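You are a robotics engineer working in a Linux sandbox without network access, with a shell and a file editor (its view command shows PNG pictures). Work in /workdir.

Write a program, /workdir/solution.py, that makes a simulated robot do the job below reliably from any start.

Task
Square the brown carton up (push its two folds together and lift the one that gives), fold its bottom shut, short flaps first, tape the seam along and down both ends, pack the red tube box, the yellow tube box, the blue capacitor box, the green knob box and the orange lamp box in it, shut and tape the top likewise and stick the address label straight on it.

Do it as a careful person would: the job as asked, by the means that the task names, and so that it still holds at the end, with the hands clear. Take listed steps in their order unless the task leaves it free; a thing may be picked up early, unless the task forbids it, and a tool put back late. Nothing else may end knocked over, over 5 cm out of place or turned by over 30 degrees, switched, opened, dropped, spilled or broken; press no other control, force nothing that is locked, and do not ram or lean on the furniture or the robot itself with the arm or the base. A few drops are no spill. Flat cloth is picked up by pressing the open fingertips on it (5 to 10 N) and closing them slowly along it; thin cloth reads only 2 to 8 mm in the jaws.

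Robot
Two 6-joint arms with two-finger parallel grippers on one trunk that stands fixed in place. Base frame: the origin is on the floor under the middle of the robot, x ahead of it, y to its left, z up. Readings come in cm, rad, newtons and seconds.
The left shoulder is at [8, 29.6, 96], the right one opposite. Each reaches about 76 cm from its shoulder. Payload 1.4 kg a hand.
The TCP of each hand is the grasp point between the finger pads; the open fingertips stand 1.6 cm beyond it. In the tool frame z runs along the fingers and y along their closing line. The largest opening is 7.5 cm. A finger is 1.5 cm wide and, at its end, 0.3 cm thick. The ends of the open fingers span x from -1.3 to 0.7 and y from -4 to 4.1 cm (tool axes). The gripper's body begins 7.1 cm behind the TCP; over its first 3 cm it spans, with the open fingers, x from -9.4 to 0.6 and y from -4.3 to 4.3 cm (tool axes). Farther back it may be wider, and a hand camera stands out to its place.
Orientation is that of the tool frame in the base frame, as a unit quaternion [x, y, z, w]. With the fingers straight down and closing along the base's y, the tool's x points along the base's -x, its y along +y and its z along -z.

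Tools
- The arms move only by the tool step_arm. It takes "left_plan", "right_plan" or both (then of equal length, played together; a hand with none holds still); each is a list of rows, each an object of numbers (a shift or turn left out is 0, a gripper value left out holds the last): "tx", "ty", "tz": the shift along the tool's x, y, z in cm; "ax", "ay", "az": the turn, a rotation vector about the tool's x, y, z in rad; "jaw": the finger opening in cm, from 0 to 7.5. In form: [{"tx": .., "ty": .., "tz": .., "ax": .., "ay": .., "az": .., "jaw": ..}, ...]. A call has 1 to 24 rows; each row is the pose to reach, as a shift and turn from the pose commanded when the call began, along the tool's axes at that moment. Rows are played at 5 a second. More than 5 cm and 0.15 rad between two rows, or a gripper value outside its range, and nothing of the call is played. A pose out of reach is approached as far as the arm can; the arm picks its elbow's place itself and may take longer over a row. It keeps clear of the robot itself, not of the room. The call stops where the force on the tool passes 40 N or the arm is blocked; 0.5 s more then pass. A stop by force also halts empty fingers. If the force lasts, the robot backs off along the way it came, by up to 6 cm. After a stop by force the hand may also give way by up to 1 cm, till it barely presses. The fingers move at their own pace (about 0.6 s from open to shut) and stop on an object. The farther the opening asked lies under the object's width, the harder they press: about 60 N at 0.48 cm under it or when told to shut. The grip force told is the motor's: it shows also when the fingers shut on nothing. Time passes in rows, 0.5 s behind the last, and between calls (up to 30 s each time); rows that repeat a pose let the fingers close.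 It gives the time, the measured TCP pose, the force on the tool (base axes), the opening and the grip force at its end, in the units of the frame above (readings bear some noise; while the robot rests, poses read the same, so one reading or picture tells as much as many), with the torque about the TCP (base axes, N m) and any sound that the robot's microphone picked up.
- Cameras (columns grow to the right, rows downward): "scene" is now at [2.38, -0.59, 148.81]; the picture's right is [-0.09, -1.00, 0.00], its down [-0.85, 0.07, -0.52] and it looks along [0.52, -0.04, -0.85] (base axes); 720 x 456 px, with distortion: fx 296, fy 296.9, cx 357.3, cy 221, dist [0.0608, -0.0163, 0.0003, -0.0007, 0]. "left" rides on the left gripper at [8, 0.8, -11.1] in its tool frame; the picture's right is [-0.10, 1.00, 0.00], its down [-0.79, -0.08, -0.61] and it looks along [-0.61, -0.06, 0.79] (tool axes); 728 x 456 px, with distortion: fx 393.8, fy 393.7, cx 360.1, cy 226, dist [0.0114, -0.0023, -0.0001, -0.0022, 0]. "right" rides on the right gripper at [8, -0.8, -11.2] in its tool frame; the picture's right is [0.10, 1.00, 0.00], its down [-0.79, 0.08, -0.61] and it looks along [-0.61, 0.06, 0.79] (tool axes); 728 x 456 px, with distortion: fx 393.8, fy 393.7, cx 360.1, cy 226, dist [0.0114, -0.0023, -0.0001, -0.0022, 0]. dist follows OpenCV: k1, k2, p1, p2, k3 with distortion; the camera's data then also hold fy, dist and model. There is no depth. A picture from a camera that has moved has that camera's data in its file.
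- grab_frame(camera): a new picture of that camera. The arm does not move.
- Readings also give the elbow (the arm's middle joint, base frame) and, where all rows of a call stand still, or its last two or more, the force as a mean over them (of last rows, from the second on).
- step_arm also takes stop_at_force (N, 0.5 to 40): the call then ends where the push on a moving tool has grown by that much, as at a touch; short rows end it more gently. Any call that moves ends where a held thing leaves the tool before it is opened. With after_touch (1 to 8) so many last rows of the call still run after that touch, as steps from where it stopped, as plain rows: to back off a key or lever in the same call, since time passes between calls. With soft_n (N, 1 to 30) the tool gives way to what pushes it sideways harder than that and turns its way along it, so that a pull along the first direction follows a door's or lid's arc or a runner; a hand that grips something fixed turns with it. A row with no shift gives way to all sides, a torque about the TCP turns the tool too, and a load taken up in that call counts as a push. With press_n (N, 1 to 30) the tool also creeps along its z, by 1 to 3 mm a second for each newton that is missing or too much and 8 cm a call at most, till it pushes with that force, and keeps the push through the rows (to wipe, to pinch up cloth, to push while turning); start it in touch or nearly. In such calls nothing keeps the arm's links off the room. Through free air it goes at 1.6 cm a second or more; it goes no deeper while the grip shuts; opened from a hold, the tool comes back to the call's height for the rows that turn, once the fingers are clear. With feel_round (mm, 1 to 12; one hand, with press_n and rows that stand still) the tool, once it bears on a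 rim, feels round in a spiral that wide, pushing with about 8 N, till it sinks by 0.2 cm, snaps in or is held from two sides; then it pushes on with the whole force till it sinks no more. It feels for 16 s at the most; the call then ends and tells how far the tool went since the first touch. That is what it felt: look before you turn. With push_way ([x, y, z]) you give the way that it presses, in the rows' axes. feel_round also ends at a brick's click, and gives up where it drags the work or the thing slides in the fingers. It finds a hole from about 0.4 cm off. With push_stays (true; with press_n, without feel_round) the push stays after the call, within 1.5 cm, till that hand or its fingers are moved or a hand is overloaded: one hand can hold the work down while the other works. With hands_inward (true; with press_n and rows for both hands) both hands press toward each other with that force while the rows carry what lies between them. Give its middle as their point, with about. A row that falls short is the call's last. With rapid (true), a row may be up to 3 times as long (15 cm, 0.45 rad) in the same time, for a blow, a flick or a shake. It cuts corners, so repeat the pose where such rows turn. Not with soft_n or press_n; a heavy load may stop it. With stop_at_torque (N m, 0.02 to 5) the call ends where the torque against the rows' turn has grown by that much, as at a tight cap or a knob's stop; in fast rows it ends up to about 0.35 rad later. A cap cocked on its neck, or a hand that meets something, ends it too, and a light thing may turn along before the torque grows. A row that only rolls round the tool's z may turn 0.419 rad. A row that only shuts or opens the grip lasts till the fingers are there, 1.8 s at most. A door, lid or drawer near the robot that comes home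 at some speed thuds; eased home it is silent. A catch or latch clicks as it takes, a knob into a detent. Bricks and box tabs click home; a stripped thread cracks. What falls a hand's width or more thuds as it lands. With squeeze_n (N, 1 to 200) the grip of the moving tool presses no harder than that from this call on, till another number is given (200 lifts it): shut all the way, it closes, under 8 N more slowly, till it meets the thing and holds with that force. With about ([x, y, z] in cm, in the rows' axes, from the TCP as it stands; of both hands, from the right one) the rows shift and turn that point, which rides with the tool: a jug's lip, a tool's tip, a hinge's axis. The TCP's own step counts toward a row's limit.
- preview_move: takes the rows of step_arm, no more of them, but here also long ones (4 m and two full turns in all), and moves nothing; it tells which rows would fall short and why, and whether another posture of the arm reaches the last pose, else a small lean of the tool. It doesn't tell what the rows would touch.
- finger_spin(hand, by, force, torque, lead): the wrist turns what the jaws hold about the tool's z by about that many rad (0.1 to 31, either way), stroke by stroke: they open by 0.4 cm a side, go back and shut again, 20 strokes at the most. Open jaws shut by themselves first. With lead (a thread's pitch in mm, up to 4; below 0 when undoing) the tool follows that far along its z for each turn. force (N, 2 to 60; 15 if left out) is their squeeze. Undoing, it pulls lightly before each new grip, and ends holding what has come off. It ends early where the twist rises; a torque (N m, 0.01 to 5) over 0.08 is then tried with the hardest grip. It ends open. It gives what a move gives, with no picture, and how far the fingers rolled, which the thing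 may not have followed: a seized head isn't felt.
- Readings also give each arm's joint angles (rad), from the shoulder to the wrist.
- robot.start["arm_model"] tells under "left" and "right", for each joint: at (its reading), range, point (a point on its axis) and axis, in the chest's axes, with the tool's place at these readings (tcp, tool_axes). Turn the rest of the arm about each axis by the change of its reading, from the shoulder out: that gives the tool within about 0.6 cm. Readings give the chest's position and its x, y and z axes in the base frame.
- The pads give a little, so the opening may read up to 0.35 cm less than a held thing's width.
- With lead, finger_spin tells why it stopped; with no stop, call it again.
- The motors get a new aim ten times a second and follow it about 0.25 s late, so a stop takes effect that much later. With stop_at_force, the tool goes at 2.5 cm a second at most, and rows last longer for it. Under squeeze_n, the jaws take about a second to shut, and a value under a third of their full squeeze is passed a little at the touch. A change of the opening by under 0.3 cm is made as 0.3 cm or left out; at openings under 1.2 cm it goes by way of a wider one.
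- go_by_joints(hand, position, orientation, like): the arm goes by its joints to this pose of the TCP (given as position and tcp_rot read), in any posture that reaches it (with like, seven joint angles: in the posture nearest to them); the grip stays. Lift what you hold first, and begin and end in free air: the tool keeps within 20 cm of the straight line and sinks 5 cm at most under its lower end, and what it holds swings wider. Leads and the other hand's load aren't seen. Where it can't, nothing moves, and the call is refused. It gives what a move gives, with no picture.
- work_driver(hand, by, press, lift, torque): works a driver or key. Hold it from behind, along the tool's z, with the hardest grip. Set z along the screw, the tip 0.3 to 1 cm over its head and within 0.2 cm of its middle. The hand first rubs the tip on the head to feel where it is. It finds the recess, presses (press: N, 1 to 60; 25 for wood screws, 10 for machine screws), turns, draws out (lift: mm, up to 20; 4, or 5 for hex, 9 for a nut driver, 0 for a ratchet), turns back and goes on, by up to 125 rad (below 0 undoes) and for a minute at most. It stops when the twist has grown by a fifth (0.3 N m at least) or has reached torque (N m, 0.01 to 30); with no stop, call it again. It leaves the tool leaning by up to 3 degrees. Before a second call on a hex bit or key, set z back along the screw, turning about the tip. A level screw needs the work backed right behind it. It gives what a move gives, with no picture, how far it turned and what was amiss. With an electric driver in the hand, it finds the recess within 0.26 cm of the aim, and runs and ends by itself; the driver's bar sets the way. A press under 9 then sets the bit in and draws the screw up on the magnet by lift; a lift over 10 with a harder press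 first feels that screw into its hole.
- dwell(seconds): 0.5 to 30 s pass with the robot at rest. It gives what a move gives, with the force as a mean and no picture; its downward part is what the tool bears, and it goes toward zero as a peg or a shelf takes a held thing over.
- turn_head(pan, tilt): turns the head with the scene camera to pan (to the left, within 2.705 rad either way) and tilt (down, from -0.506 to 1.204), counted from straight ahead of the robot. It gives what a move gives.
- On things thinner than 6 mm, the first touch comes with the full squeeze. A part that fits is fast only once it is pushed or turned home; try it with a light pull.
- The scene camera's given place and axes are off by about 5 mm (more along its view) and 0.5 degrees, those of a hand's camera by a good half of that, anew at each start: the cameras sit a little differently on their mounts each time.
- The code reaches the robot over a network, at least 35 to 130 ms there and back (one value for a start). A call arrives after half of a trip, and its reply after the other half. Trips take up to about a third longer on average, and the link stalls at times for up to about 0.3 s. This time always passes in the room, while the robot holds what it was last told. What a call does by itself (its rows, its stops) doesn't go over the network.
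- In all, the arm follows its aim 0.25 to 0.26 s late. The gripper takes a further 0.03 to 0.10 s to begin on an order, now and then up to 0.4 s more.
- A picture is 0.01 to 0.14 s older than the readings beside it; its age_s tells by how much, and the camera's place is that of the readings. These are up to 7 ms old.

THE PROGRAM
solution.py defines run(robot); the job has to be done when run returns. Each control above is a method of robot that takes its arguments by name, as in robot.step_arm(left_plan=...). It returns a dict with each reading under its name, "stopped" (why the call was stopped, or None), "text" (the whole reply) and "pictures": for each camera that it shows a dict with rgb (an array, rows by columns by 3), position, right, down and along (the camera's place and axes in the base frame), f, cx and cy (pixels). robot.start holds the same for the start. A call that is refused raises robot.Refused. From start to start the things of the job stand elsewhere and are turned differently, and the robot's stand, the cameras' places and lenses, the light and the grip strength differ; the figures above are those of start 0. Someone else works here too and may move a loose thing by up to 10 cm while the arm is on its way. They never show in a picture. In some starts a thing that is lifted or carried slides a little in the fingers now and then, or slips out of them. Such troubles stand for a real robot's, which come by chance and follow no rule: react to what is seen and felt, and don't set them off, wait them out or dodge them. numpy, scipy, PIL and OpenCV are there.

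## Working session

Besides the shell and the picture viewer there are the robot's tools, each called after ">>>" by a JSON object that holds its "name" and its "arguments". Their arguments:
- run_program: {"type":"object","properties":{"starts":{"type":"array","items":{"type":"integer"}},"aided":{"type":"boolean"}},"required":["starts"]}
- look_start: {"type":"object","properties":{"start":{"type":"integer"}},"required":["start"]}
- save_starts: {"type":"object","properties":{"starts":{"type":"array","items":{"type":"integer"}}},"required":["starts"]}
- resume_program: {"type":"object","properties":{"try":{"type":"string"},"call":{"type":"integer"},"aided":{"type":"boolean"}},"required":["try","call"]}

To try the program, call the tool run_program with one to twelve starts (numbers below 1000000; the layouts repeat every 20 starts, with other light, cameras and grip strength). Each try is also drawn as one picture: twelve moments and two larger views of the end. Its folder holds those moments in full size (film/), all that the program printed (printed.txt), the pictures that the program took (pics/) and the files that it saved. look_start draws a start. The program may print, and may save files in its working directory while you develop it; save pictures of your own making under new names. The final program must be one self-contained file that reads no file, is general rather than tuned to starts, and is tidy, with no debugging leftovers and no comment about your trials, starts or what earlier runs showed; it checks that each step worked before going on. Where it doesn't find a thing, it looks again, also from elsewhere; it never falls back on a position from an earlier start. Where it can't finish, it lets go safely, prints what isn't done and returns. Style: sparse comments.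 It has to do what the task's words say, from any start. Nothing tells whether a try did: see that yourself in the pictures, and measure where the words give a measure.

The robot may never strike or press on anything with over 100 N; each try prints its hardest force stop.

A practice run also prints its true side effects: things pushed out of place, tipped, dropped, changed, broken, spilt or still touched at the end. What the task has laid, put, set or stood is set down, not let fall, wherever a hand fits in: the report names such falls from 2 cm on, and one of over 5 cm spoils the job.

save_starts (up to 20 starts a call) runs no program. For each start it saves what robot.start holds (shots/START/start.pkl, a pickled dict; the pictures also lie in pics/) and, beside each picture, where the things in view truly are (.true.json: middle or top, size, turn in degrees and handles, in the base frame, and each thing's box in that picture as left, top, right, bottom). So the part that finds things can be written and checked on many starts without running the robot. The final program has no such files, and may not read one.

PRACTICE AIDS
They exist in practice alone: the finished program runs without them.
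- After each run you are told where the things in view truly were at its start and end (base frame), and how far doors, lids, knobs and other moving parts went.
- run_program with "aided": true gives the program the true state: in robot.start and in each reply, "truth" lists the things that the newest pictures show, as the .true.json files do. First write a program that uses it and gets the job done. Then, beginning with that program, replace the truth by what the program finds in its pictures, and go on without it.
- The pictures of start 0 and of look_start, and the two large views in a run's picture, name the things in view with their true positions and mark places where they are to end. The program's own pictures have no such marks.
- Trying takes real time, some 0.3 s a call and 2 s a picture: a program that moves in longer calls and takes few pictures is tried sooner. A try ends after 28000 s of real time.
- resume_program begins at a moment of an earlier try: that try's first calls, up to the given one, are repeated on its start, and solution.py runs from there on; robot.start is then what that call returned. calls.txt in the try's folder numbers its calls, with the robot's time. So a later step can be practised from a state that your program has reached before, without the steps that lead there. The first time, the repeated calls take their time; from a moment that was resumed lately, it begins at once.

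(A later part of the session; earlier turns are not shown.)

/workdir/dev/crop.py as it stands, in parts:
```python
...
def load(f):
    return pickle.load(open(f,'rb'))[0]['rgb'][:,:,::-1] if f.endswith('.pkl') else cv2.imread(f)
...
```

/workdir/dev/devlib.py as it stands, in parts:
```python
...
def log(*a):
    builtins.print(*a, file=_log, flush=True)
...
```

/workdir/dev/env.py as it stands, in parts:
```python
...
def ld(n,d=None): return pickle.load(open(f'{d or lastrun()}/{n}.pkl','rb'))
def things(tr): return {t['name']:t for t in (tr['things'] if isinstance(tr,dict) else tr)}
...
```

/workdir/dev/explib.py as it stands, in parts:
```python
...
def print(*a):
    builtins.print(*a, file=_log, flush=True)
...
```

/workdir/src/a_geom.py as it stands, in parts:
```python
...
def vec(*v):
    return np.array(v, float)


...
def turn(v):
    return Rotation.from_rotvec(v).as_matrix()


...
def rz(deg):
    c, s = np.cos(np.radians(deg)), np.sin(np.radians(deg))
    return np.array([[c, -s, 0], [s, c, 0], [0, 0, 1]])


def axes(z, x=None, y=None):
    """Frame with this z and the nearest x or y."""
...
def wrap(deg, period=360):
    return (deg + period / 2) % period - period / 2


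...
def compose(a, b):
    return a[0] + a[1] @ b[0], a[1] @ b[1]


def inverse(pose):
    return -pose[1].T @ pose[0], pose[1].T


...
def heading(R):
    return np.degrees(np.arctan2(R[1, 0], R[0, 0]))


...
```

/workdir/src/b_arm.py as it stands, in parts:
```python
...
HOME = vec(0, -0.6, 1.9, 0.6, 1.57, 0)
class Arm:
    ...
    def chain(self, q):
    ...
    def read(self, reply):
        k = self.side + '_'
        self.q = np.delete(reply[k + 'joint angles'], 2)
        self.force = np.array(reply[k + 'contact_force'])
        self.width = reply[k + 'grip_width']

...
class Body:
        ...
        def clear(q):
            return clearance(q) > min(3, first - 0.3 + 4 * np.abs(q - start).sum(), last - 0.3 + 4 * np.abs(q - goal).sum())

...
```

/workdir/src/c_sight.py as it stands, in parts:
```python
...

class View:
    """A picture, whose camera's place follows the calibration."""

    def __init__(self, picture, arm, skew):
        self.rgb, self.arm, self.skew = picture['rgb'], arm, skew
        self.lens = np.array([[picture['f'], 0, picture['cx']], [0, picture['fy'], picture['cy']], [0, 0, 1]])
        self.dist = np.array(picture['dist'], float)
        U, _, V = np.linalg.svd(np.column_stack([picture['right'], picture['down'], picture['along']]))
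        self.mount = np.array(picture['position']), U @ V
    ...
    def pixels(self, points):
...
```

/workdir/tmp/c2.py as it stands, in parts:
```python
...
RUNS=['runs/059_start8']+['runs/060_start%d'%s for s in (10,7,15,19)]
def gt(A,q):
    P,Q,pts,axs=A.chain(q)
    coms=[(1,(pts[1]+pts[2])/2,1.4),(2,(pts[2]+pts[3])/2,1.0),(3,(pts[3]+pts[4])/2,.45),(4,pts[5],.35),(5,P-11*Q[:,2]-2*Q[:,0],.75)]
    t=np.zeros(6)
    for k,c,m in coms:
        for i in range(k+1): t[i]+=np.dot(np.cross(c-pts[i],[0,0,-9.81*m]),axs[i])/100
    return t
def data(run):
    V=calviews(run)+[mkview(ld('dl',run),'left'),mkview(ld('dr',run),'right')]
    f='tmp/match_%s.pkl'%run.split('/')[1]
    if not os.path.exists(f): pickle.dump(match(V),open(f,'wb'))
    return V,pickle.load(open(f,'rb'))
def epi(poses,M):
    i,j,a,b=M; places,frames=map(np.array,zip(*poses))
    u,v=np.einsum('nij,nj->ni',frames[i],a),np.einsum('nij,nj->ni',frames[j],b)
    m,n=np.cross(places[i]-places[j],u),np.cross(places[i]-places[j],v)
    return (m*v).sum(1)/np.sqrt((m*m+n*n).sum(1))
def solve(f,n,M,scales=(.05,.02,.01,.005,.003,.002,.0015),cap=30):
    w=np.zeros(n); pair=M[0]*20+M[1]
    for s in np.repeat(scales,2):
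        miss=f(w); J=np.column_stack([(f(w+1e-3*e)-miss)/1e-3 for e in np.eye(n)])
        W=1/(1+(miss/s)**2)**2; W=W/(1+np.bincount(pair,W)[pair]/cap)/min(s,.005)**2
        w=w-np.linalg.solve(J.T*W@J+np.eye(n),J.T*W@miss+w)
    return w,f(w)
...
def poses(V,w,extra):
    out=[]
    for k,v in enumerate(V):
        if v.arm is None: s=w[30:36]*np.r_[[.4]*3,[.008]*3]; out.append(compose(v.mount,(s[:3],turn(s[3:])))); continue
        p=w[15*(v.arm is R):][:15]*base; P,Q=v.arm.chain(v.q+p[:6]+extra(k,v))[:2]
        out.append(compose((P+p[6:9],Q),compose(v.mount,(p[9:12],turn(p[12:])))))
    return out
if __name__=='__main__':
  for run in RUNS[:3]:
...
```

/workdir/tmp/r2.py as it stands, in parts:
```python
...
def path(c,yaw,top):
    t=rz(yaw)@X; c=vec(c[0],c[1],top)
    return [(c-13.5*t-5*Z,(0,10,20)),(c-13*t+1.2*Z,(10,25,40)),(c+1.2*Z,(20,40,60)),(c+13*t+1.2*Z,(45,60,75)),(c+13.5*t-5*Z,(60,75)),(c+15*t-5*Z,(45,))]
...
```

```bash
cd /workdir; cat > tmp/c3.py <<'E'
src=open('tmp/c2.py').read(); exec(src[:src.index("if __name__")])
D=[data(r) for r in RUNS]
# linearise per run about the free solution, marginalise, then fit shared models on per-view joint deviations
out=[]
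for V,M in D:
    sg=np.radians([.15,.2,.2,.7,.7,.7]); ex=lambda w:(lambda k,v:w[36+6*(k-1):][:6]*sg)
    f=lambda w:epi(poses(V,w,ex(w)),M); w,m=solve(f,120,M)
    J=np.column_stack([(f(w+1e-3*e)-m)/1e-3 for e in np.eye(120)]); W=1/(1+(m/.0012)**2)**2; pair=M[0]*20+M[1]; W=W/(1+np.bincount(pair,W)[pair]/30)/.001**2
    H=J.T*W@J; g=H@w-J.T*W@m
    G=np.array([gt(v.arm,v.q) for v in V[1:]]); Q=np.array([v.q for v in V[1:]])
    order=[0,1,2,3,4,5,12,6,7,8,9,10,11,13]; way=np.zeros((14,6))
    for s in (order[:7],order[7:]):
        prev=HOME
        for k in s: way[k]=np.sign(Q[k]-prev); prev=Q[k]
    out.append((H,g,G,Q,way,sg))
pickle.dump(out,open('tmp/lin.pkl','wb'))
E
python3 tmp/c3.py; cat > tmp/c4.py <<'E'
import pickle,numpy as np
np.set_printoptions(precision=2,suppress=True,linewidth=170)
out=pickle.load(open('tmp/lin.pkl','rb'))
def evid(feats,play):
    n=len(feats); A=np.zeros((n,n)); b=np.zeros(n); c=0
    for H,g,G,Q,way,sg in out:
        T=np.zeros((120,120+n)); T[:36,:36]=np.eye(36); T[36:,36:120]=np.diag(np.tile(np.radians(play)/sg,14))
        for k,(j,f) in enumerate(feats):
            T[36+j::6,120+k]=np.radians(1)*f(G[:,j],Q[:,j],way[:,j])/sg[j]
        HH=T.T@H@T; HH[:120,:120]+=np.eye(120); gg=T.T@g
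        I=np.linalg.inv(HH[:120,:120]); c+=gg[:120]@I@gg[:120]-np.linalg.slogdet(HH[:120,:120])[1]
        A+=HH[120:,120:]-HH[120:,:120]@I@HH[:120,120:]; b+=gg[120:]-HH[120:,:120]@I@gg[:120]
    A+=np.eye(n); x=np.linalg.solve(A,b) if n else b; return c+x@b,x,np.sqrt(np.diag(np.linalg.inv(A))) if n else b
lin=[(j,lambda t,q,w:t) for j in range(1,6)]
def tanh(t0): return [(j,lambda t,q,w:np.tanh(t/t0)) for j in (3,4,5)]
way=[(j,lambda t,q,w:w) for j in range(6)]
ref=None
for name,F in (('none',[]),('lin',lin),('lin+way',lin+way),('lin+tanh.02',lin+tanh(.02)),('lin+tanh.2',lin+tanh(.2)),('lin+tanh+way',lin+tanh(.05)+way),
   ('lin+sin',lin+[(j,f) for j in (3,4,5) for f in (lambda t,q,w:np.sin(q),lambda t,q,w:np.cos(q))]),('lin+sin2',lin+[(j,f) for j in (3,4,5) for f in (lambda t,q,w:np.sin(2*q),lambda t,q,w:np.cos(2*q))])):
    r=[(evid(F,[a,a,a,p,p,p]),a,p) for a in (.02,.05,.1,.2) for p in (.05,.1,.15,.2,.3,.45)]
    (c,x,s),a,p=max(r,key=lambda r:r[0][0]); ref=ref or c; print(name,round(c-ref),a,p,x)
E
python3 tmp/c4.py
```

```text
none 0 0.1 0.2 []
lin 30 0.1 0.2 [0.02 0.04 0.33 0.14 0.92]
lin+way 127 0.05 0.15 [ 0.04  0.04  0.34  0.    0.05 -0.11 -0.01 -0.04 -0.04 -0.14 -0.15]
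lin+tanh.02 64 0.1 0.15 [ 0.02  0.04  0.36 -0.57 -1.19  0.    0.27  0.26]
lin+tanh.2 41 0.1 0.15 [ 0.02  0.04  0.36 -2.2   0.35  0.    0.96  0.13]
lin+tanh+way 138 0.05 0.15 [ 0.03  0.04  0.37 -0.61 -0.25  0.01  0.27  0.01 -0.11 -0.02 -0.05 -0.04 -0.08 -0.16]
lin+sin 68 0.1 0.15 [ 0.02  0.02  0.28  1.76 -1.86 -0.23 -0.22 -0.06 -0.79 -0.28 -0.36]
lin+sin2 60 0.1 0.15 [ 0.03  0.04  0.19  0.7   0.8  -0.12  0.01 -0.26 -0.06 -0.15 -0.14]
```

```bash
cd /workdir
cat > tmp/k1.py <<'E'
exec(open('dev/env.py').read())
import json
def white(rgb):
    im=cv2.blur(rgb,(5,5)).reshape(-1,3).astype(float); m=im.min(1); lo,hi=np.percentile(m,[88,96]); return np.median(im[(m>=lo)&(m<=hi)],0)
names={'red':'red tube box','yellow':'yellow tube box','blue':'blue capacitor box','green':'green knob box','orange':'orange lamp box','carton':'brown carton','label':'address label'}
S={k:[] for k in list(names)+['white']}
for s in range(20):
    st=pickle.load(open(f'shots/{s}/start.pkl','rb')); p=st['pictures']['scene']; v=View(p,None,np.zeros(6)); w=white(v.rgb); S['white'].append(w)
    T=things(json.load(open(f'shots/{s}/pics/000_scene.true.json')))
    for k,n in names.items():
        t=T[n]; h=np.array(t['size'])/2; g=np.array([[a*h[0],b*h[1],h[2]] for a in np.linspace(-.7,.7,9) for b in np.linspace(-.7,.7,9)])
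        u=v.pixels(np.array(t['centre'])+g@rz(t['yaw']).T).round().astype(int); c=v.rgb[u[:,1],u[:,0]].astype(float)
        if np.median(c.max(1))>70: 
            sat=c.max(1)/(c.min(1)+1); c=np.median(c[sat>=np.median(sat)] if k!='label' else c,0); S[k].append(np.r_[np.log((c[0]+4)/(c[1]+4)/w[0]*w[1]),np.log((c[1]+4)/(c[2]+4)/w[1]*w[2]),c.max()/w.max()])
print(np.array(S.pop('white')).astype(int).tolist())
for k,x in S.items(): print(k,len(x),*np.percentile(x,[0,15,50,85,100],axis=0).round(2))
ims=[]
for d in (ld('s0','runs/059_start8'),ld('p346_scene','runs/055_start10'),ld('p460_scene','runs/055_start10'),ld('p557_scene','runs/055_start10')):
    rgb=d[0]['rgb']; w=white(rgb); f=np.log(cv2.GaussianBlur(rgb.astype(np.float32),(0,0),.8)+4)-np.log(w)
    col=lambda x,a,b:cv2.applyColorMap(np.uint8(np.clip((x-a)/(b-a),0,1)*255),cv2.COLORMAP_TURBO)
    ims.append(np.hstack([i[30:370,90:640] for i in (rgb[:,:,::-1],col(f[...,0]-f[...,1],-.1,.9),col(f[...,1]-f[...,2],-.1,.9))]))
cv2.imwrite('tmp/m.png',np.vstack(ims))
E
python3 tmp/k1.py
```

```text
[[183, 169, 150], [194, 176, 156], [178, 164, 146], [177, 156, 134], [171, 150, 125], [152, 135, 115], [171, 160, 144], [187, 171, 151], [198, 182, 162], [160, 142, 124], [165, 151, 135], [191, 170, 146], [178, 168, 152], [177, 165, 149], [152, 138, 123], [178, 169, 158], [171, 158, 140], [182, 168, 149], [170, 155, 137], [178, 155, 133]]
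red 18 [0.7  0.03 0.51] [0.77 0.09 0.56] [0.89 0.13 0.64] [1.07 0.28 0.77] [1.28 0.49 0.84]
yellow 18 [0.21 0.96 0.49] [0.22 1.2  0.59] [0.25 1.27 0.67] [0.28 1.48 0.75] [0.32 1.78 0.81]
blue 15 [-0.33 -0.6   0.41] [-0.31 -0.57  0.47] [-0.27 -0.54  0.52] [-0.24 -0.49  0.55] [-0.24 -0.44  0.66]
green 7 [-0.69  0.43  0.4 ] [-0.67  0.43  0.41] [-0.63  0.45  0.48] [-0.59  0.51  0.51] [-0.55  0.54  0.52]
orange 20 [0.04 0.04 0.5 ] [0.43 0.58 0.86] [0.57 0.81 1.09] [0.6  0.89 1.16] [0.64 1.04 1.31]
carton 20 [0.18 0.27 0.41] [0.19 0.29 0.71] [0.21 0.3  0.75] [0.22 0.33 0.81] [0.25 0.38 0.89]
label 16 [-0.   -0.03  0.54] [ 0.   -0.02  0.91] [0.02 0.01 0.96] [0.03 0.04 0.99] [0.04 0.06 1.06]
```

View /workdir/tmp/m.png

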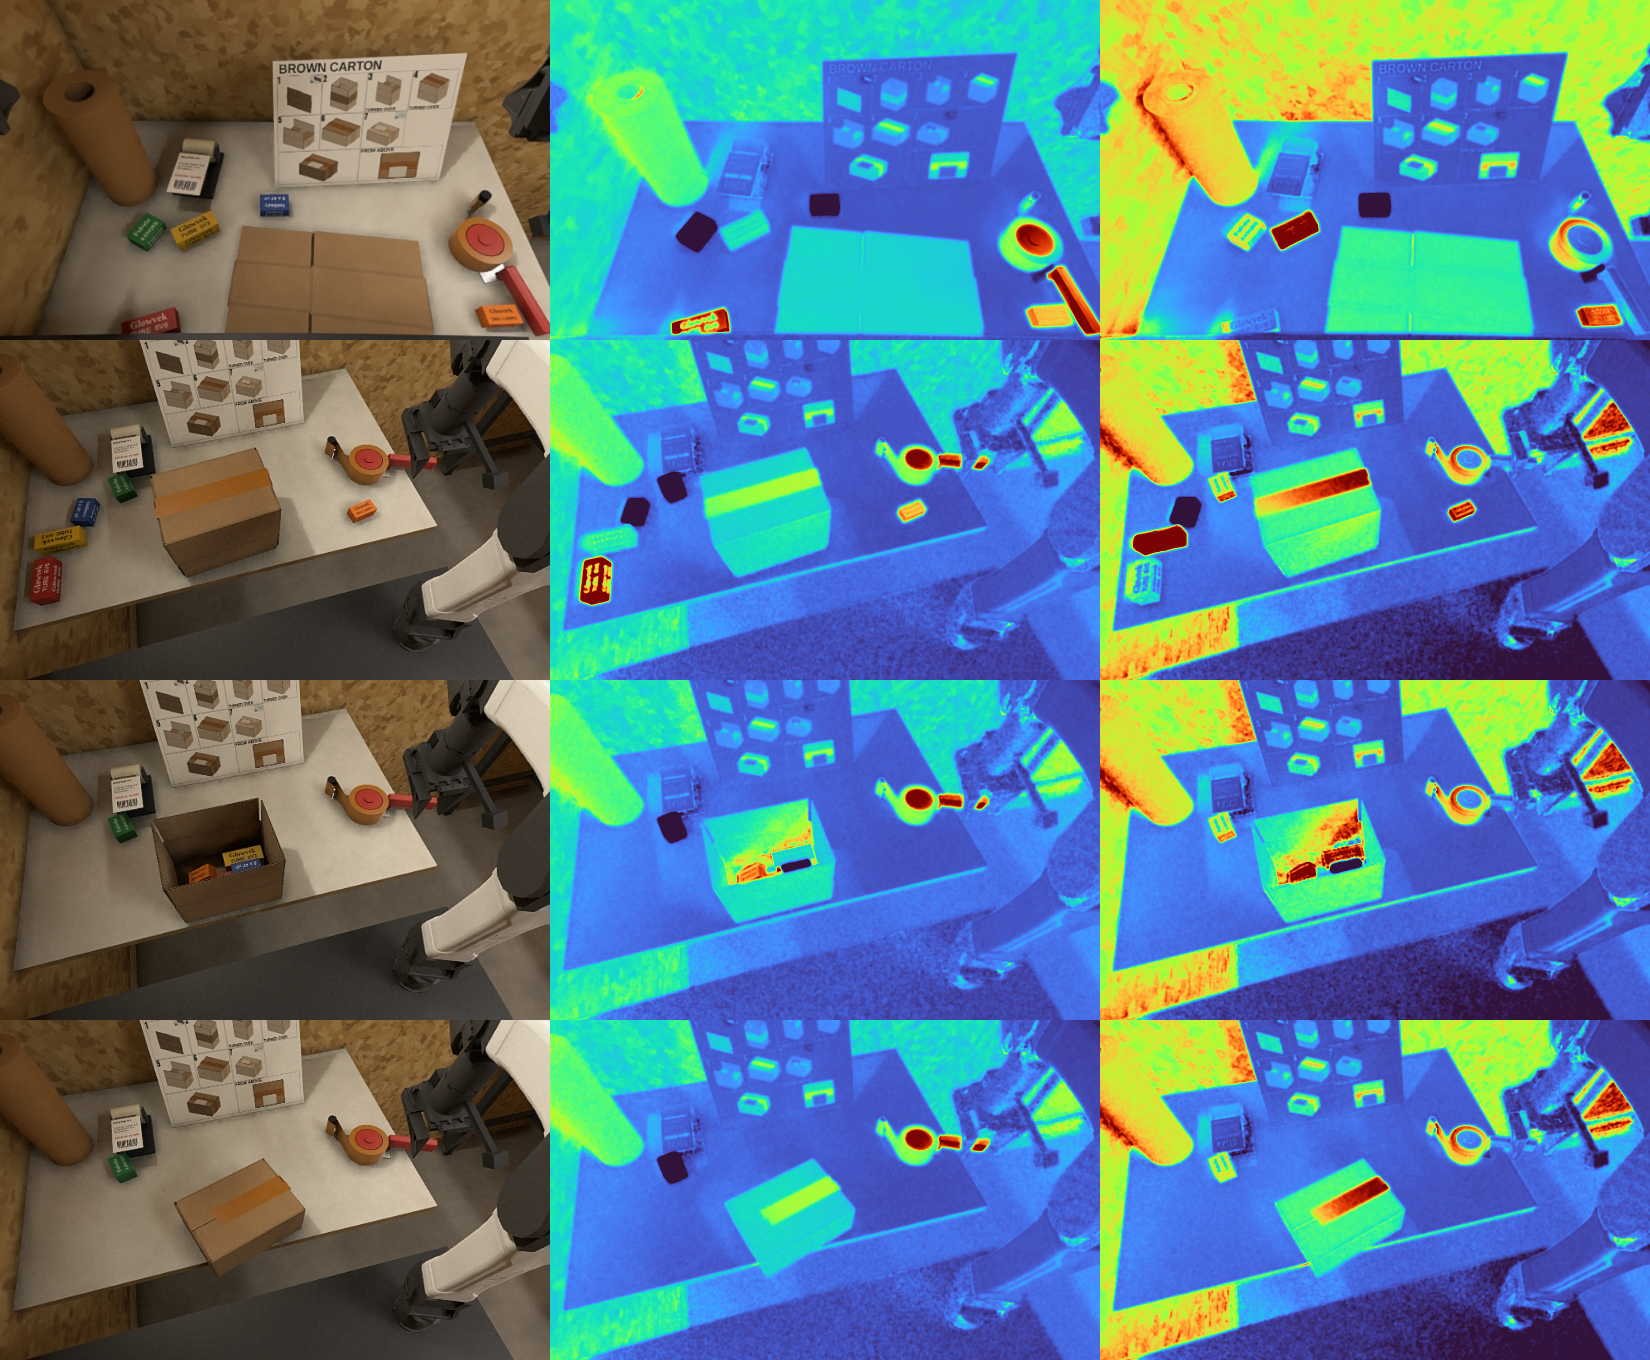

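```bash
cd /workdir; python3 - <<'E'
s=open('src/c_sight.py').read()
head=s[:s.index('class View')]
body='''
TINTS = {'red': (8, 25, 0.45), 'orange': (54, 12, 0.6), 'yellow': (80, 12, 0.65), 'green': (144, 35, 0.35), 'blue': (243, 45, 0.28),
         'brown': (55, 60, 0.22), 'tape': (55, 60, 0.53), 'coloured': (0, 400, 0.35)}


def cuboid(xs, ys, zs):
    return np.array([[x, y, z] for x in xs for y in ys for z in zs], float)


def cylinder(x, y, radius, zs):
    return np.array([[x + radius * np.cos(a), y + radius * np.sin(a), z] for a in np.arange(16) * np.pi / 8 for z in zs])


def soft(x):
    return np.clip(0.5 + x / 2, 0, 1)


def white_of(rgb):
    colours = cv2.blur(rgb, (5, 5)).reshape(-1, 3)
    low, high = np.percentile(colours.min(1), [88, 96])
    return np.median(colours[(colours.min(1) >= low) & (colours.min(1) <= high)], 0)


class Camera:
    def __init__(self, name, arm=None):
        self.name, self.arm = name, arm
        self.skew, self.white = np.zeros(6), None


class View:
    """A picture, whose camera's place follows the calibration."""

    def __init__(self, picture, camera):
        self.rgb, self.camera, self.arm = picture['rgb'], camera, camera.arm
        self.lens = np.array([[picture['f'], 0, picture['cx']], [0, picture['fy'], picture['cy']], [0, 0, 1]])
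        self.dist = np.array(picture['dist'], float)
        U, _, V = np.linalg.svd(np.column_stack([picture['right'], picture['down'], picture['along']]))
        self.mount, self.play = (np.array(picture['position']), U @ V), np.zeros(6)
        if self.arm:
            self.q = self.arm.q
            self.mount = compose(inverse(self.arm.chain(self.q)[:2]), self.mount)
        self.clear, self.maps = np.ones(self.rgb.shape[:2], np.uint8), {}
        self.settle()

    def settle(self):
        self.pose = compose(self.mount, (self.camera.skew[:3], turn(self.camera.skew[3:])))
        if self.arm:
            self.pose = compose(self.arm.pose(self.q + self.play), self.pose)

    def rays(self, pixels):
        """Unit rays in the camera's own axes."""
        flat = cv2.undistortPoints(np.reshape(pixels, (-1, 1, 2)).astype(float), self.lens, self.dist)[:, 0]
        rays = np.c_[flat, np.ones(len(flat))]
        return rays / np.linalg.norm(rays, axis=1, keepdims=True)

    def pixels(self, points):
        x, y, z = np.moveaxis((points - self.pose[0]) @ self.pose[1], -1, 0)
        x, y = np.clip(x / np.maximum(z, 0.1), -5, 5), np.clip(y / np.maximum(z, 0.1), -5, 5)
        k1, k2, p1, p2, k3 = self.dist
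        r = np.minimum(x * x + y * y, 2.5)
        gain = 1 + r * (k1 + r * (k2 + r * k3))
        u, v = x * gain + 2 * p1 * x * y + p2 * (r + 2 * x * x), y * gain + 2 * p2 * x * y + p1 * (r + 2 * y * y)
        return np.stack([u, v], -1) * self.lens.diagonal()[:2] + self.lens[:2, 2]

    def hide(self, corners):
        """Marks what a convex solid covers as unknown."""
        between = np.linspace(corners, corners[:, None], 7).reshape(-1, 3)
        ahead = between[(between - self.pose[0]) @ self.pose[1][:, 2] > 1]
        if len(ahead):
            cv2.fillConvexPoly(self.clear, cv2.convexHull(self.pixels(ahead).round().astype(np.int32)), 0)

    def map(self, tint):
        """1 where the picture has this tint, -1 where it has not, 0 where it is hidden."""
        if tint not in self.maps:
            rgb = cv2.GaussianBlur(self.rgb.astype(np.float32), (0, 0), 0.7)
            r, g, b = np.moveaxis(np.log((rgb + 4) / (self.camera.white + 4)), -1, 0)
            strength, hue = np.hypot(r - g, g - b), np.degrees(np.arctan2(g - b, r - g))
            if tint == 'pale':
                share = soft((0.25 - strength) / 0.1) * soft((g + 1.1) / 0.2)
            elif tint == 'bright':
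                share = soft((b + 0.4) / 0.4)
            else:
                middle, width, least = TINTS[tint]
                share = soft((strength / least - 1) / 0.4) * soft((1 - np.abs(wrap(hue - middle)) / width) / 0.3)
            self.maps[tint] = 2 * share - 1
        return self.maps[tint]

    def sample(self, tint, pixels):
        where = np.moveaxis(pixels[..., ::-1], -1, 0)
        return map_coordinates(self.map(tint), where, order=1) * map_coordinates(self.clear, where, order=0)

    def outline(self, corners, count=48):
        """Points round a convex solid's silhouette, with the outward normals in the picture."""
        pixels = self.pixels(corners)
        ring = cv2.convexHull(pixels.astype(np.float32), returnPoints=False)[:, 0]
        ring = np.r_[ring, ring[0]]
        sides = np.diff(pixels[ring], axis=0)
        lengths = np.linalg.norm(sides, axis=1) + 1e-6
        place = np.interp((np.arange(count) + 0.5) / count * lengths.sum(), np.r_[0, lengths.cumsum()], np.arange(len(ring)))
        k = place.astype(int)
        points = corners[ring[k]] + (place - k)[:, None] * (corners[ring[k + 1]] - corners[ring[k]])
        return points, sides[k, ::-1] * vec(1, -1) / lengths[k, None]

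    def agreement(self, shape, pose, shifts, margin):
        """How well a shape's outlines part their tints from the rest, for each shift of the pose: 1 at best."""
        total = 0
        for tint, corners in shape:
            points, normals = self.outline(pose[0] + corners @ pose[1].T)
            pixels = self.pixels(points + shifts[:, None])
            across = normals * max(1.2, margin * self.lens[0, 0] / np.linalg.norm(points.mean(0) - self.pose[0]))
            total = total + (self.sample(tint, pixels - across) - self.sample(tint, pixels + across)).mean(1) / 2
        return total / len(shape)

    def fit(self, shape, pose, reach, swing, step=1.2):
        """Shifts a pose in its xy plane by up to reach and turns it by up to swing; gives the best and its agreement."""
        radius = max(np.linalg.norm(corners[:, :2], axis=1).max() for _, corners in shape)
        while step > 0.04:
            line = np.linspace(-reach, reach, 2 * int(np.ceil(reach / step)) + 1)
            shifts = cuboid(line, line, [0]) @ pose[1].T
            turns = np.linspace(-swing, swing, 2 * int(np.ceil(np.radians(swing) * radius / step)) + 1)
            scores = np.array([self.agreement(shape, (pose[0], pose[1] @ rz(a)), shifts, 0.8 * step) for a in turns])
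            k, n = np.unravel_index(scores.argmax(), scores.shape)
            pose = pose[0] + shifts[n], pose[1] @ rz(turns[k])
            reach, swing, step = 1.2 * step, min(swing, np.degrees(1.2 * step / radius)), 0.4 * step
        return pose, self.agreement(shape, pose, np.zeros((1, 3)), 0.5)[0]

    def features(self):
        grey = cv2.cvtColor(self.rgb, cv2.COLOR_RGB2GRAY)
        keys, marks = cv2.SIFT_create(1500, contrastThreshold=0.015, enable_precise_upscale=True).detectAndCompute(grey, None)
        return self.rays([k.pt for k in keys]), np.sqrt(marks / marks.sum(1, keepdims=True))


def match(views):
    """Rays that two views have in common: the views' numbers and the rays in each."""
    found, rows = [view.features() for view in views], []
    for i, (rays, marks) in enumerate(found):
        for j, (other_rays, other_marks) in enumerate(found[:i]):
            likeness = marks @ other_marks.T
            second, first = np.sqrt(np.maximum(2 - 2 * np.sort(likeness, 1)[:, -2:].T, 0))
            best = likeness.argmax(1)
            good = np.flatnonzero((first < 0.75 * second) & (likeness.argmax(0)[best] == np.arange(len(best))))
            rows += [np.r_[i, j, rays[k], other_rays[best[k]]] for k in good if np.linalg.norm(rays[k] - other_rays[best[k]]) > 0.03]
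    rows = np.array(rows)
    return rows[:, 0].astype(int), rows[:, 1].astype(int), rows[:, 2:5], rows[:, 5:]


def adjust(views, cameras):
    """Finds the joints' offsets and the cameras' skews at which matching rays meet; gives the points where they do."""
    i, j, a, b = match(views)
    unknowns = [(view.play, np.radians([0.1, 0.1, 0.1, 0.22, 0.22, 0.22])) for view in views if view.arm]
    for camera in cameras:
        unknowns.append((camera.skew, np.repeat([0.3, 0.006], 3) * (0.6 if camera.arm else 1)))
        if camera.arm:
            unknowns += [(camera.arm.offset, np.radians([0.3, 0.3, 0.3, 3, 3, 3])), (camera.arm.bias, vec(1, 1, 0.3))]

    def rays(w):
        for values, spread in unknowns:
            values[:], w = w[:len(values)] * spread, w[len(values):]
        for view in views:
            view.settle()
        places, frames = map(np.array, zip(*(view.pose for view in views)))
        return places[i], places[j] - places[i], np.einsum('nij,nj->ni', frames[i], a), np.einsum('nij,nj->ni', frames[j], b)

    def misses(w):
        _, base, u, v = rays(w)
        m, n = np.cross(base, u), np.cross(base, v)
        return (m * v).sum(1) / np.sqrt((m * m + n * n).sum(1))
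    w, pair = np.zeros(sum(len(values) for values, _ in unknowns)), i * len(views) + j
    for scale in (0.05, 0.03, 0.02, 0.01, 0.005, 0.003, 0.002, 0.0015):
        miss = misses(w)
        slopes = np.column_stack([(misses(w + 1e-3 * e) - miss) / 1e-3 for e in np.eye(len(w))])
        for _ in range(4):
            miss = misses(w)
            weight = 1 / (1 + (miss / scale) ** 2) ** 2
            weight = weight / (1 + np.bincount(pair, weight)[pair] / 30) / min(scale, 0.005) ** 2
            w = w - np.linalg.solve(slopes.T * weight @ slopes + np.eye(len(w)), slopes.T * weight @ miss + w)
    met = np.abs(misses(w)) < 0.002
    place, base, u, v = rays(w)
    normal = np.cross(u, v)
    square = (normal * normal).sum(1)
    return (place + u * ((np.cross(base, v) * normal).sum(1) / square)[:, None])[met & (square > 0.06)]
'''
open('src/c_sight.py','w').write(head.rstrip('\n')+body)
s=open('dev/env.py').read(); s=s[:s.index('SK={')]+'''CAMS={'left':Camera('left',L),'right':Camera('right',R),'scene':Camera('scene')}
def mkview(d,side):
    c=CAMS[side]
    if c.arm: c.arm.q=d[2][side][0]
    return View(d[0],c)
def calviews(run):
    return [mkview(ld('s0',run),'scene')]+[mkview(ld('c%s%d'%(s[0],k),run),s) for s in ('left','right') for k in range(6)]
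RUNS=['runs/059_start8']+['runs/060_start%d'%s for s in (10,7,15,19)]
def usecal(run):
    import os
    f='/workdir/tmp/cal_%s.pkl'%run.split('/')[-1]
    if not os.path.exists(f):
        V=calviews(run); pts=adjust(V,CAMS.values())
        for c in CAMS.values(): c.white=np.median([white_of(v.rgb) for v in V if v.camera is c],0)
        pickle.dump((pts,[(c.skew,c.white) for c in CAMS.values()],[(A.offset,A.bias) for A in (L,R)]),open(f,'wb'))
    pts,cs,As=pickle.load(open(f,'rb'))
    for c,x in zip(CAMS.values(),cs): c.skew,c.white=x
    for A,x in zip((L,R),As): A.offset,A.bias=x
    return pts
def alltruth(run):
    T={}
    for f in sorted(glob.glob(run+'/*.pkl')):
        if 'snap' not in f: T.update(things(pickle.load(open(f,'rb'))[1]))
    return T
def draw(im,v,shape,pose,col=(0,255,0),k=1):
    for t,c in shape:
        p,n=v.outline(pose[0]+c@pose[1].T,160)
        for u in v.pixels(p): cv2.circle(im,tuple(np.int32((u+.5)*k-.5)),0 if k<2 else 1,col,-1)
def vortho(v,O,A,B,ra,rb,s=30,g=1):
    a=np.arange(ra[0],ra[1],1/s); b=np.arange(rb[1],rb[0],-1/s)
    uv=v.pixels(np.array(O)+a[None,:,None]*np.array(A)+b[:,None,None]*np.array(B)).astype(np.float32)
    im=cv2.remap(np.ascontiguousarray(v.rgb[:,:,::-1]),uv[...,0],uv[...,1],cv2.INTER_CUBIC); im=(255*(im/255.)**0.7).astype(np.uint8)
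    for x in range(int(ra[0]),int(ra[1]),g):
        for y in range(int(rb[0]),int(rb[1])+1,g): cv2.circle(im,(int((x-ra[0])*s),int((rb[1]-y)*s)),3 if x%(5*g)==0 and y%(5*g)==0 else 1,(0,0,255) if x==y==0 else (255,255,0),-1)
    return im
'''
open('dev/env.py','w').write(s)
E
cat > tmp/k2.py <<'E'
exec(open('dev/env.py').read())
import time
NM={'red':'red tube box','yellow':'yellow tube box','blue':'blue capacitor box','green':'green knob box','orange':'orange lamp box'}
BOXES = {'red': vec(10, 4, 4), 'yellow': vec(10, 4, 4), 'blue': vec(7, 4.5, 3), 'green': vec(7, 5, 3.2), 'orange': vec(6.5, 3.5, 3)}
for run in RUNS:
    t0=time.time(); pts=usecal(run); T=alltruth(run); c=np.array(T['address label']['centre']); k=(np.abs(pts-c)<[4,3,1.5]).all(1)
    print(run,len(pts),'%.0fs'%(time.time()-t0),'label z',k.sum(),np.percentile(pts[k,2],[25,50,75]),[c.white for c in CAMS.values()])
    print('  ',*[(n,T[n]['centre'],T[n]['yaw'],T[n]['size']) for n in ('red tape gun','leaflet','roll of packing paper','label feeder') if n in T])
    v=mkview(ld('s0',run),'scene'); v.hide(cuboid([-10,17],[-43,43],[88])); out=[]
    for n,sz in BOXES.items():
        t=T[NM[n]]; sh=[(n,cuboid(*zip(-sz/2,sz/2)))]; (P,Q),sc=v.fit(sh,(np.array(t['centre']),rz(0)),5,90)
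        out.append('%s %s %.1f s%.2f'%(n[0],(P-t['centre'])[:2],wrap(heading(Q)-t['yaw']-90,180),sc))
    print('  ',' | '.join(out))
E
python3 tmp/k2.py
```

```text
runs/059_start8 6337 4s label z 56 [81.25 81.31 81.37] [array([173. , 150.5, 128.5]), array([175.5, 156.5, 130.5]), array([178., 163., 142.])]
   ('red tape gun', [33.4, -48.3, 76.9], 10.0, [30.7, 12.5, 5.8]) ('leaflet', [64.1, -22.7, 87.3], -87.0, [42.0, 19.3, 26.5]) ('roll of packing paper', [54.0, 33.8, 89.0], -90.0, [12.4, 12.4, 30.0]) ('label feeder', [57.4, 17.4, 77.7], -98.0, [10.4, 15.2, 7.5])
   r [-0.82  0.08] -0.9 s0.37 | y [-0.86 -0.01] 0.7 s0.93 | b [-0.81 -0.12] 1.6 s0.92 | g [-0.72 -0.05] 0.0 s0.91 | o [-1.21 -0.19] 0.6 s0.55
runs/060_start10 7183 4s label z 12 [81.52 81.69 81.79] [array([172. , 158.5, 138.5]), array([148.5, 141. , 123.5]), array([161., 146., 124.])]
   ('red tape gun', [53.4, -43.3, 76.9], 10.0, [30.7, 12.5, 5.8]) ('roll of packing paper', [74.0, 38.8, 89.0], -90.0, [12.4, 12.4, 30.0]) ('label feeder', [73.4, 20.8, 77.7], -90.0, [10.4, 15.2, 7.5])
   r [-0.05 -0.22] 0.4 s0.98 | y [-0.03 -0.14] -0.7 s0.89 | b [-0.1  -0.09] 1.1 s0.98 | g [ 0.06 -0.09] 1.4 s0.94 | o [ 0.35 -0.49] 2.4 s0.83
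runs/060_start7 6697 4s label z 15 [81.23 81.31 81.41] [array([187.5, 172. , 148. ]), array([180.5, 167.5, 151. ]), array([191., 174., 151.])]
   ('red tape gun', [48.4, -48.3, 76.9], 10.0, [30.7, 12.5, 5.8]) ('leaflet', [78.1, -17.5, 87.3], -96.0, [42.0, 19.3, 26.5]) ('roll of packing paper', [69.0, 33.8, 89.0], -90.0, [12.4, 12.4, 30.0]) ('label feeder', [67.2, 15.9, 77.7], -95.0, [10.4, 15.2, 7.5])
   r [-0.22  0.1 ] 0.1 s0.97 | y [-0.26 -0.01] 0.9 s0.86 | b [-0.12  0.06] 2.0 s0.94 | g [-0.31 -0.12] 0.5 s0.90 | o [ 0.18 -0.08] 0.4 s0.80
runs/060_start15 7594 4s label z 44 [81.43 81.5  81.58] [array([167.5, 152.5, 132. ]), array([180. , 165. , 141.5]), array([189., 177., 157.])]
   ('red tape gun', [38.4, -48.3, 76.9], 10.0, [30.7, 12.5, 5.8]) ('leaflet', [69.2, -24.1, 87.3], -89.0, [42.0, 19.3, 26.5]) ('roll of packing paper', [59.0, 33.8, 89.0], -90.0, [12.4, 12.4, 30.0]) ('label feeder', [58.2, 14.7, 77.7], -76.0, [10.4, 15.2, 7.5])
   r [-0.48 -0.08] 0.9 s0.95 | y [-0.55 -0.  ] -1.2 s0.73 | b [-0.37 -0.23] -1.4 s0.91 | g [-0.39 -0.14] -0.4 s0.90 | o [-0.49 -0.67] 0.6 s0.89
runs/060_start19 6686 4s label z 8 [81.18 81.41 81.55] [array([196., 178., 153.]), array([196. , 175. , 149.5]), array([160., 138., 117.])]
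   ('red tape gun', [53.4, -38.3, 76.9], 10.0, [30.7, 12.5, 5.8]) ('roll of packing paper', [74.0, 43.8, 89.0], -90.0, [12.4, 12.4, 30.0]) ('label feeder', [73.2, 29.7, 77.7], -89.0, [10.4, 15.2, 7.5])
   r [-1.38  0.15] -0.1 s0.92 | y [-1.41  0.14] 0.1 s0.94 | b [-1.38  0.22] 0.9 s0.97 | g [-1.41  0.1 ] -1.5 s0.96 | o [-1.01  0.08] 4.1 s0.88
```

```bash
cd /workdir; python3 - <<'E'
s=open('src/c_sight.py').read()
s=s.replace("(camera.arm.bias, vec(1, 1, 0.3))]","(camera.arm.bias, np.full(3, 0.25))]")
s=s.replace("""        for view in views:
            view.settle()
        places""","""        for arm in (camera.arm for camera in cameras if camera.arm):
            arm.bias += arm.chain(HANGING)[0] - arm.chain(HANGING + arm.offset)[0]
        for view in views:
            view.settle()
        places""")
s=s.replace("TINTS = {","HANGING = vec(0.2, 0.2, 1.65, 1.29, 1.57, 0.2)\nTINTS = {")
open('src/c_sight.py','w').write(s)
E
rm tmp/cal_*.pkl; cat >> tmp/k2.py <<'E'
    for side in ('left','right'):
        v=mkview(ld('d'+side[0],run),side); out=[]; seen=things(ld('d'+side[0],run)[1])
        for n,sz in BOXES.items():
            if NM[n] not in seen: continue
            t=T[NM[n]]; sh=[(n,cuboid(*zip(-sz/2,sz/2)))]; (P,Q),sc=v.fit(sh,(np.array(t['centre']),rz(0)),5,90)
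            if sc>.5: out.append('%s %s %.1f s%.2f'%(n[0],(P-t['centre'])[:2],wrap(heading(Q)-t['yaw']-90,180),sc))
        print('  ',side,' | '.join(out),np.degrees(CAMS[side].arm.offset))
    print('   skew',CAMS['scene'].skew*[1,1,1,57,57,57])
E
sed -i "/'red tape gun','leaflet'/d; s/,\[c.white for c in CAMS.values()\]//" tmp/k2.py; python3 tmp/k2.py
```

```text
runs/059_start8 6336 4s label z 51 [81.39 81.44 81.51]
   r [-0.15  0.25] -0.1 s0.43 | y [-0.16  0.13] 0.7 s0.94 | b [-0.08  0.07] 1.6 s0.92 | g [-0.04  0.16] -1.0 s0.91 | o [-0.48  0.  ] 2.8 s0.66
   left y [-0.21 -0.03] -0.1 s0.86 | b [-0.28 -0.02] -1.9 s0.56 | g [0. 0.] -1.0 s0.88 [-0.21  0.3   0.28 -1.4  -2.31  0.88]
   right b [-0.8  -0.21] -2.6 s0.90 [-0.11  0.35 -0.01  1.52  1.61  1.31]
   skew [-0.02 -0.21  0.68 -0.61  0.32 -0.02]
runs/060_start10 7182 4s label z 13 [81.47 81.61 81.69]
   r [0.05 0.1 ] 0.4 s0.98 | y [0.03 0.22] -0.3 s0.89 | b [0.  0.3] 1.1 s0.98 | g [0.18 0.34] 1.4 s0.95 | o [ 0.45 -0.1 ] 3.5 s0.82
   left r [-0.02  0.07] -0.6 s0.88 | y [-0.07 -0.03] -0.3 s1.00 | b [-0.6   1.48] 43.7 s0.51 | g [0.13 0.06] -0.2 s0.64 [ 0.25 -0.19 -0.13 -2.85  2.03 -0.94]
   right o [0.27 0.11] 0.2 s1.00 [ 0.38 -0.16  0.02  1.95  0.88  5.46]
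   skew [-0.3  -0.07  0.24  0.08 -0.03  0.18]
runs/060_start7 6695 4s label z 15 [81.26 81.35 81.44]
   r [-0.14  0.26] 0.1 s0.97 | y [-0.21  0.08] 0.9 s0.87 | b [-0.09  0.11] 2.0 s0.94 | g [-0.26  0.07] 0.5 s0.91 | o [0.17 0.09] -0.8 s0.81
   left r [-0.12  0.06] -1.1 s0.93 | y [-0.13  0.04] 0.9 s0.98 | b [-0.36  0.19] -0.4 s0.81 [ 0.06  0.06 -0.08 -3.35  0.67  1.44]
   right b [-1.09 -0.57] -9.9 s0.77 | o [0.28 0.17] -0.8 s0.69 [-0.28  0.11 -0.08  2.48 -2.22 -2.07]
   skew [-0.05 -0.19 -0.24 -0.07  0.22 -0.38]
runs/060_start15 7590 4s label z 53 [81.41 81.49 81.54]
   r [-0.39  0.2 ] 0.9 s0.95 | y [-0.49  0.28] -1.2 s0.74 | b [-0.27  0.09] -0.4 s0.91 | g [-0.32  0.17] 0.6 s0.91 | o [-0.3  -0.31] 0.6 s0.89
   left b [-0.42 -0.18] -1.4 s0.66 | g [-0.22  0.03] -0.0 s1.00 [-0.2   0.28 -0.1   0.58 -1.51  6.48]
   right  [-0.13  0.38  0.04  2.8   1.4  -1.51]
   skew [-0.09  0.11  0.12 -0.94  0.08 -0.24]
runs/060_start19 6680 4s label z 13 [81.31 81.5  81.67]
   r [-0.49  0.02] 0.8 s0.91 | y [-0.49  0.08] -1.0 s0.94 | b [-0.43  0.19] 0.4 s0.97 | g [-0.41  0.02] -1.5 s0.96 | o [-0.1 -0.1] 4.1 s0.87
   left r [-0.43 -0.29] 0.8 s1.00 | y [-0.43 -0.27] -0.8 s0.93 | b [-0.52 -0.14] 0.6 s0.68 | g [-0.45 -0.21] 0.0 s0.84 [ 0.39  0.29 -0.12  1.27  2.45 -1.11]
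   right o [-0.12  0.06] 0.8 s0.99 [ 0.11  0.06  0.19  0.77  0.38 -0.92]
   skew [ 0.04 -0.5   0.56 -0.32 -0.02 -0.12]
```

```bash
cd /workdir; cat > tmp/k3.py <<'E'
exec(open('dev/env.py').read())
run='runs/060_start10'; usecal(run); T=alltruth(run); g=T['red tape gun']; O=np.array(g['centre']); W=rz(g['yaw'])
v=mkview(ld('dr',run),'right'); s=mkview(ld('s0',run),'scene'); print(v.pose[0]-O)
ims=[vortho(x,O+[0,0,z],W[:,0],W[:,1],(-17,17),(-8,8),23) for x,z in ((v,2.7),(s,2.7),(v,1.2),(s,1.2))]
row=np.vstack([np.hstack(ims[:2]),np.hstack(ims[2:])])
a=vortho(s,(0,0,74),-Y,X,(-55,62),(24,100),7,2); c=np.array(T['brown carton']['centre'])
b=vortho(s,(c[0],c[1],75),-Y,X,(-15,32),(-16,16),15); 
pad=lambda im,h,w:np.pad(im,((0,h-im.shape[0]),(0,w-im.shape[1]),(0,0)))
r2=np.hstack([pad(a,540,830),pad(b,540,row.shape[1]-830)])
cv2.imwrite('tmp/m.png',np.vstack([row,r2]))
E
python3 tmp/k3.py
```

```text
[-28.56   1.66  25.57]
```

View /workdir/tmp/m.png

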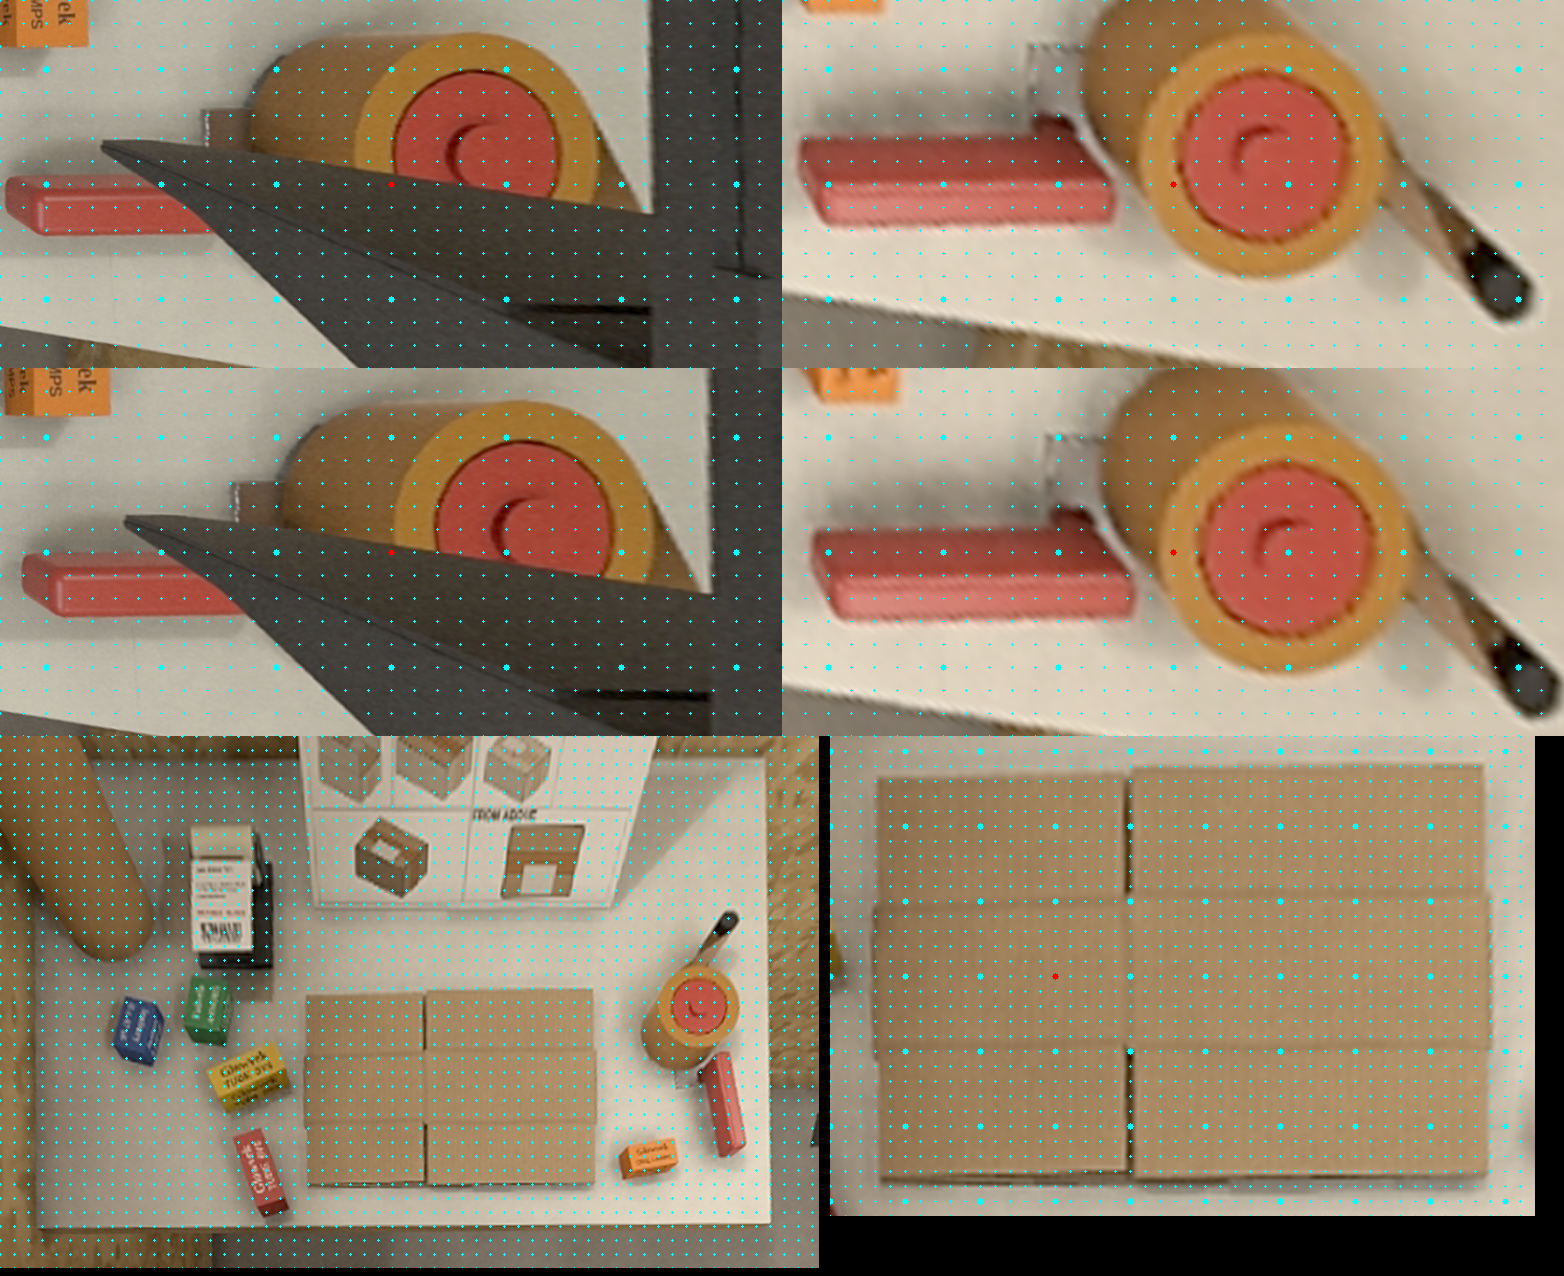

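```bash
cd /workdir; cat > tmp/k4.py <<'E'
exec(open('dev/env.py').read())
from scipy.optimize import minimize
NM={'red':'red tube box','yellow':'yellow tube box','blue':'blue capacitor box','green':'green knob box'}
BOXES = {'red': vec(10, 4, 4), 'yellow': vec(10, 4, 4), 'blue': vec(7, 4.5, 3), 'green': vec(7, 5, 3.2)}
OFFS={8:(-.1,.05),10:(.05,.15),7:(-.15,.1),15:(-.35,.1),19:(-.45,0)}
D=[]
for run in RUNS:
    usecal(run); T=alltruth(run); off=vec(*OFFS[int(run.split('start')[1])],0)
    V=[mkview(ld('s0',run),'scene')]+[mkview(ld(n,run),'right') for n in ('dr','cr0','cr1','cr2')]+[mkview(ld(n,run),'left') for n in ('cl1','cl2')]
    for v in V:
        for t in ('red','tape','brown','pale','bright'): v.map(t)
        if v.arm: v.clear[150:,170:560]=0
    V[0].hide(cuboid([-10,17],[-43,43],[88]))
    D.append((T,V,off))
def tune(name,mk,x0,yaw=0,views=range(5)):
    def f(x,m): return -np.mean([V[k].agreement(mk(x),(np.array(T[name]['centre'])+off,rz(T[name]['yaw']+yaw)),np.zeros((1,3)),m)[0] for T,V,off in D if name in T for k in views])
    x=np.array(x0,float)
    for m in (.6,.25,.1): r=minimize(f,x,args=(m,),method='Nelder-Mead',options=dict(initial_simplex=np.vstack([x,x+np.eye(len(x))*m]),maxfev=400)); x=r.x
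    print(name,x,-r.fun)
G='red tape gun'
tune(G,lambda x:[('red',cylinder(x[0],x[1],x[2],[x[3]]))],[3.9,1.1,3.7,2.5],views=(0,1))
tune(G,lambda x:[('tape',cylinder(x[0],x[1],x[2],x[3:5]))],[4,1,5.25,-2.4,2.4],views=(0,1))
tune(G,lambda x:[('red',cuboid(x[:2],x[2:4],x[4:]))],[-15.3,-2.5,-2.8,-.6,-1.5,1.5],views=(0,1))
tune('brown carton',lambda x:[('brown',cuboid(x[:2],x[2:4],[-.2,x[4]]))],[-13.6,13.6,-28.8,11.9,1],90,views=(0,))
tune('leaflet',lambda x:[('pale',np.array([[a,y,z] for a,z in ((x[0],-13.3),(x[1],x[2])) for y in (-x[3],x[3])]))],[-9.5,6.3,13,21],90,views=(0,2,3,4))
tune(G,lambda x:[('pale',cuboid(x[:2],x[2:],[-2.9]))],[-23.4,42.6,-11.3,92.7],-10,views=(0,))
tune('address label',lambda x:[('bright',cuboid(x[:2],x[2:],[0]))],[-5.7,5.7,-3.8,3.8],90,views=(0,))
E
time python3 tmp/k4.py
```

```text
red tape gun [3.36 1.29 3.6  3.09] 0.5057399843107663
red tape gun [ 3.76  1.04  5.15 -1.99  2.84] 0.3325468896198994
red tape gun [-14.75  -2.38  -2.82  -0.9   -1.37   1.34] 0.4494563558427832
brown carton [-13.29  13.21 -28.64  11.65   1.14] 0.585322924154204
leaflet [-9.51  5.39 13.31 21.23] 0.22155552568686376
red tape gun [-23.45  43.14 -11.74  93.04] 0.4587359726107535
address label [-5.75  5.72 -3.72  3.84] 0.8509971627812398
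real	0m12.390s
user	0m11.894s
sys	0m0.682s
```

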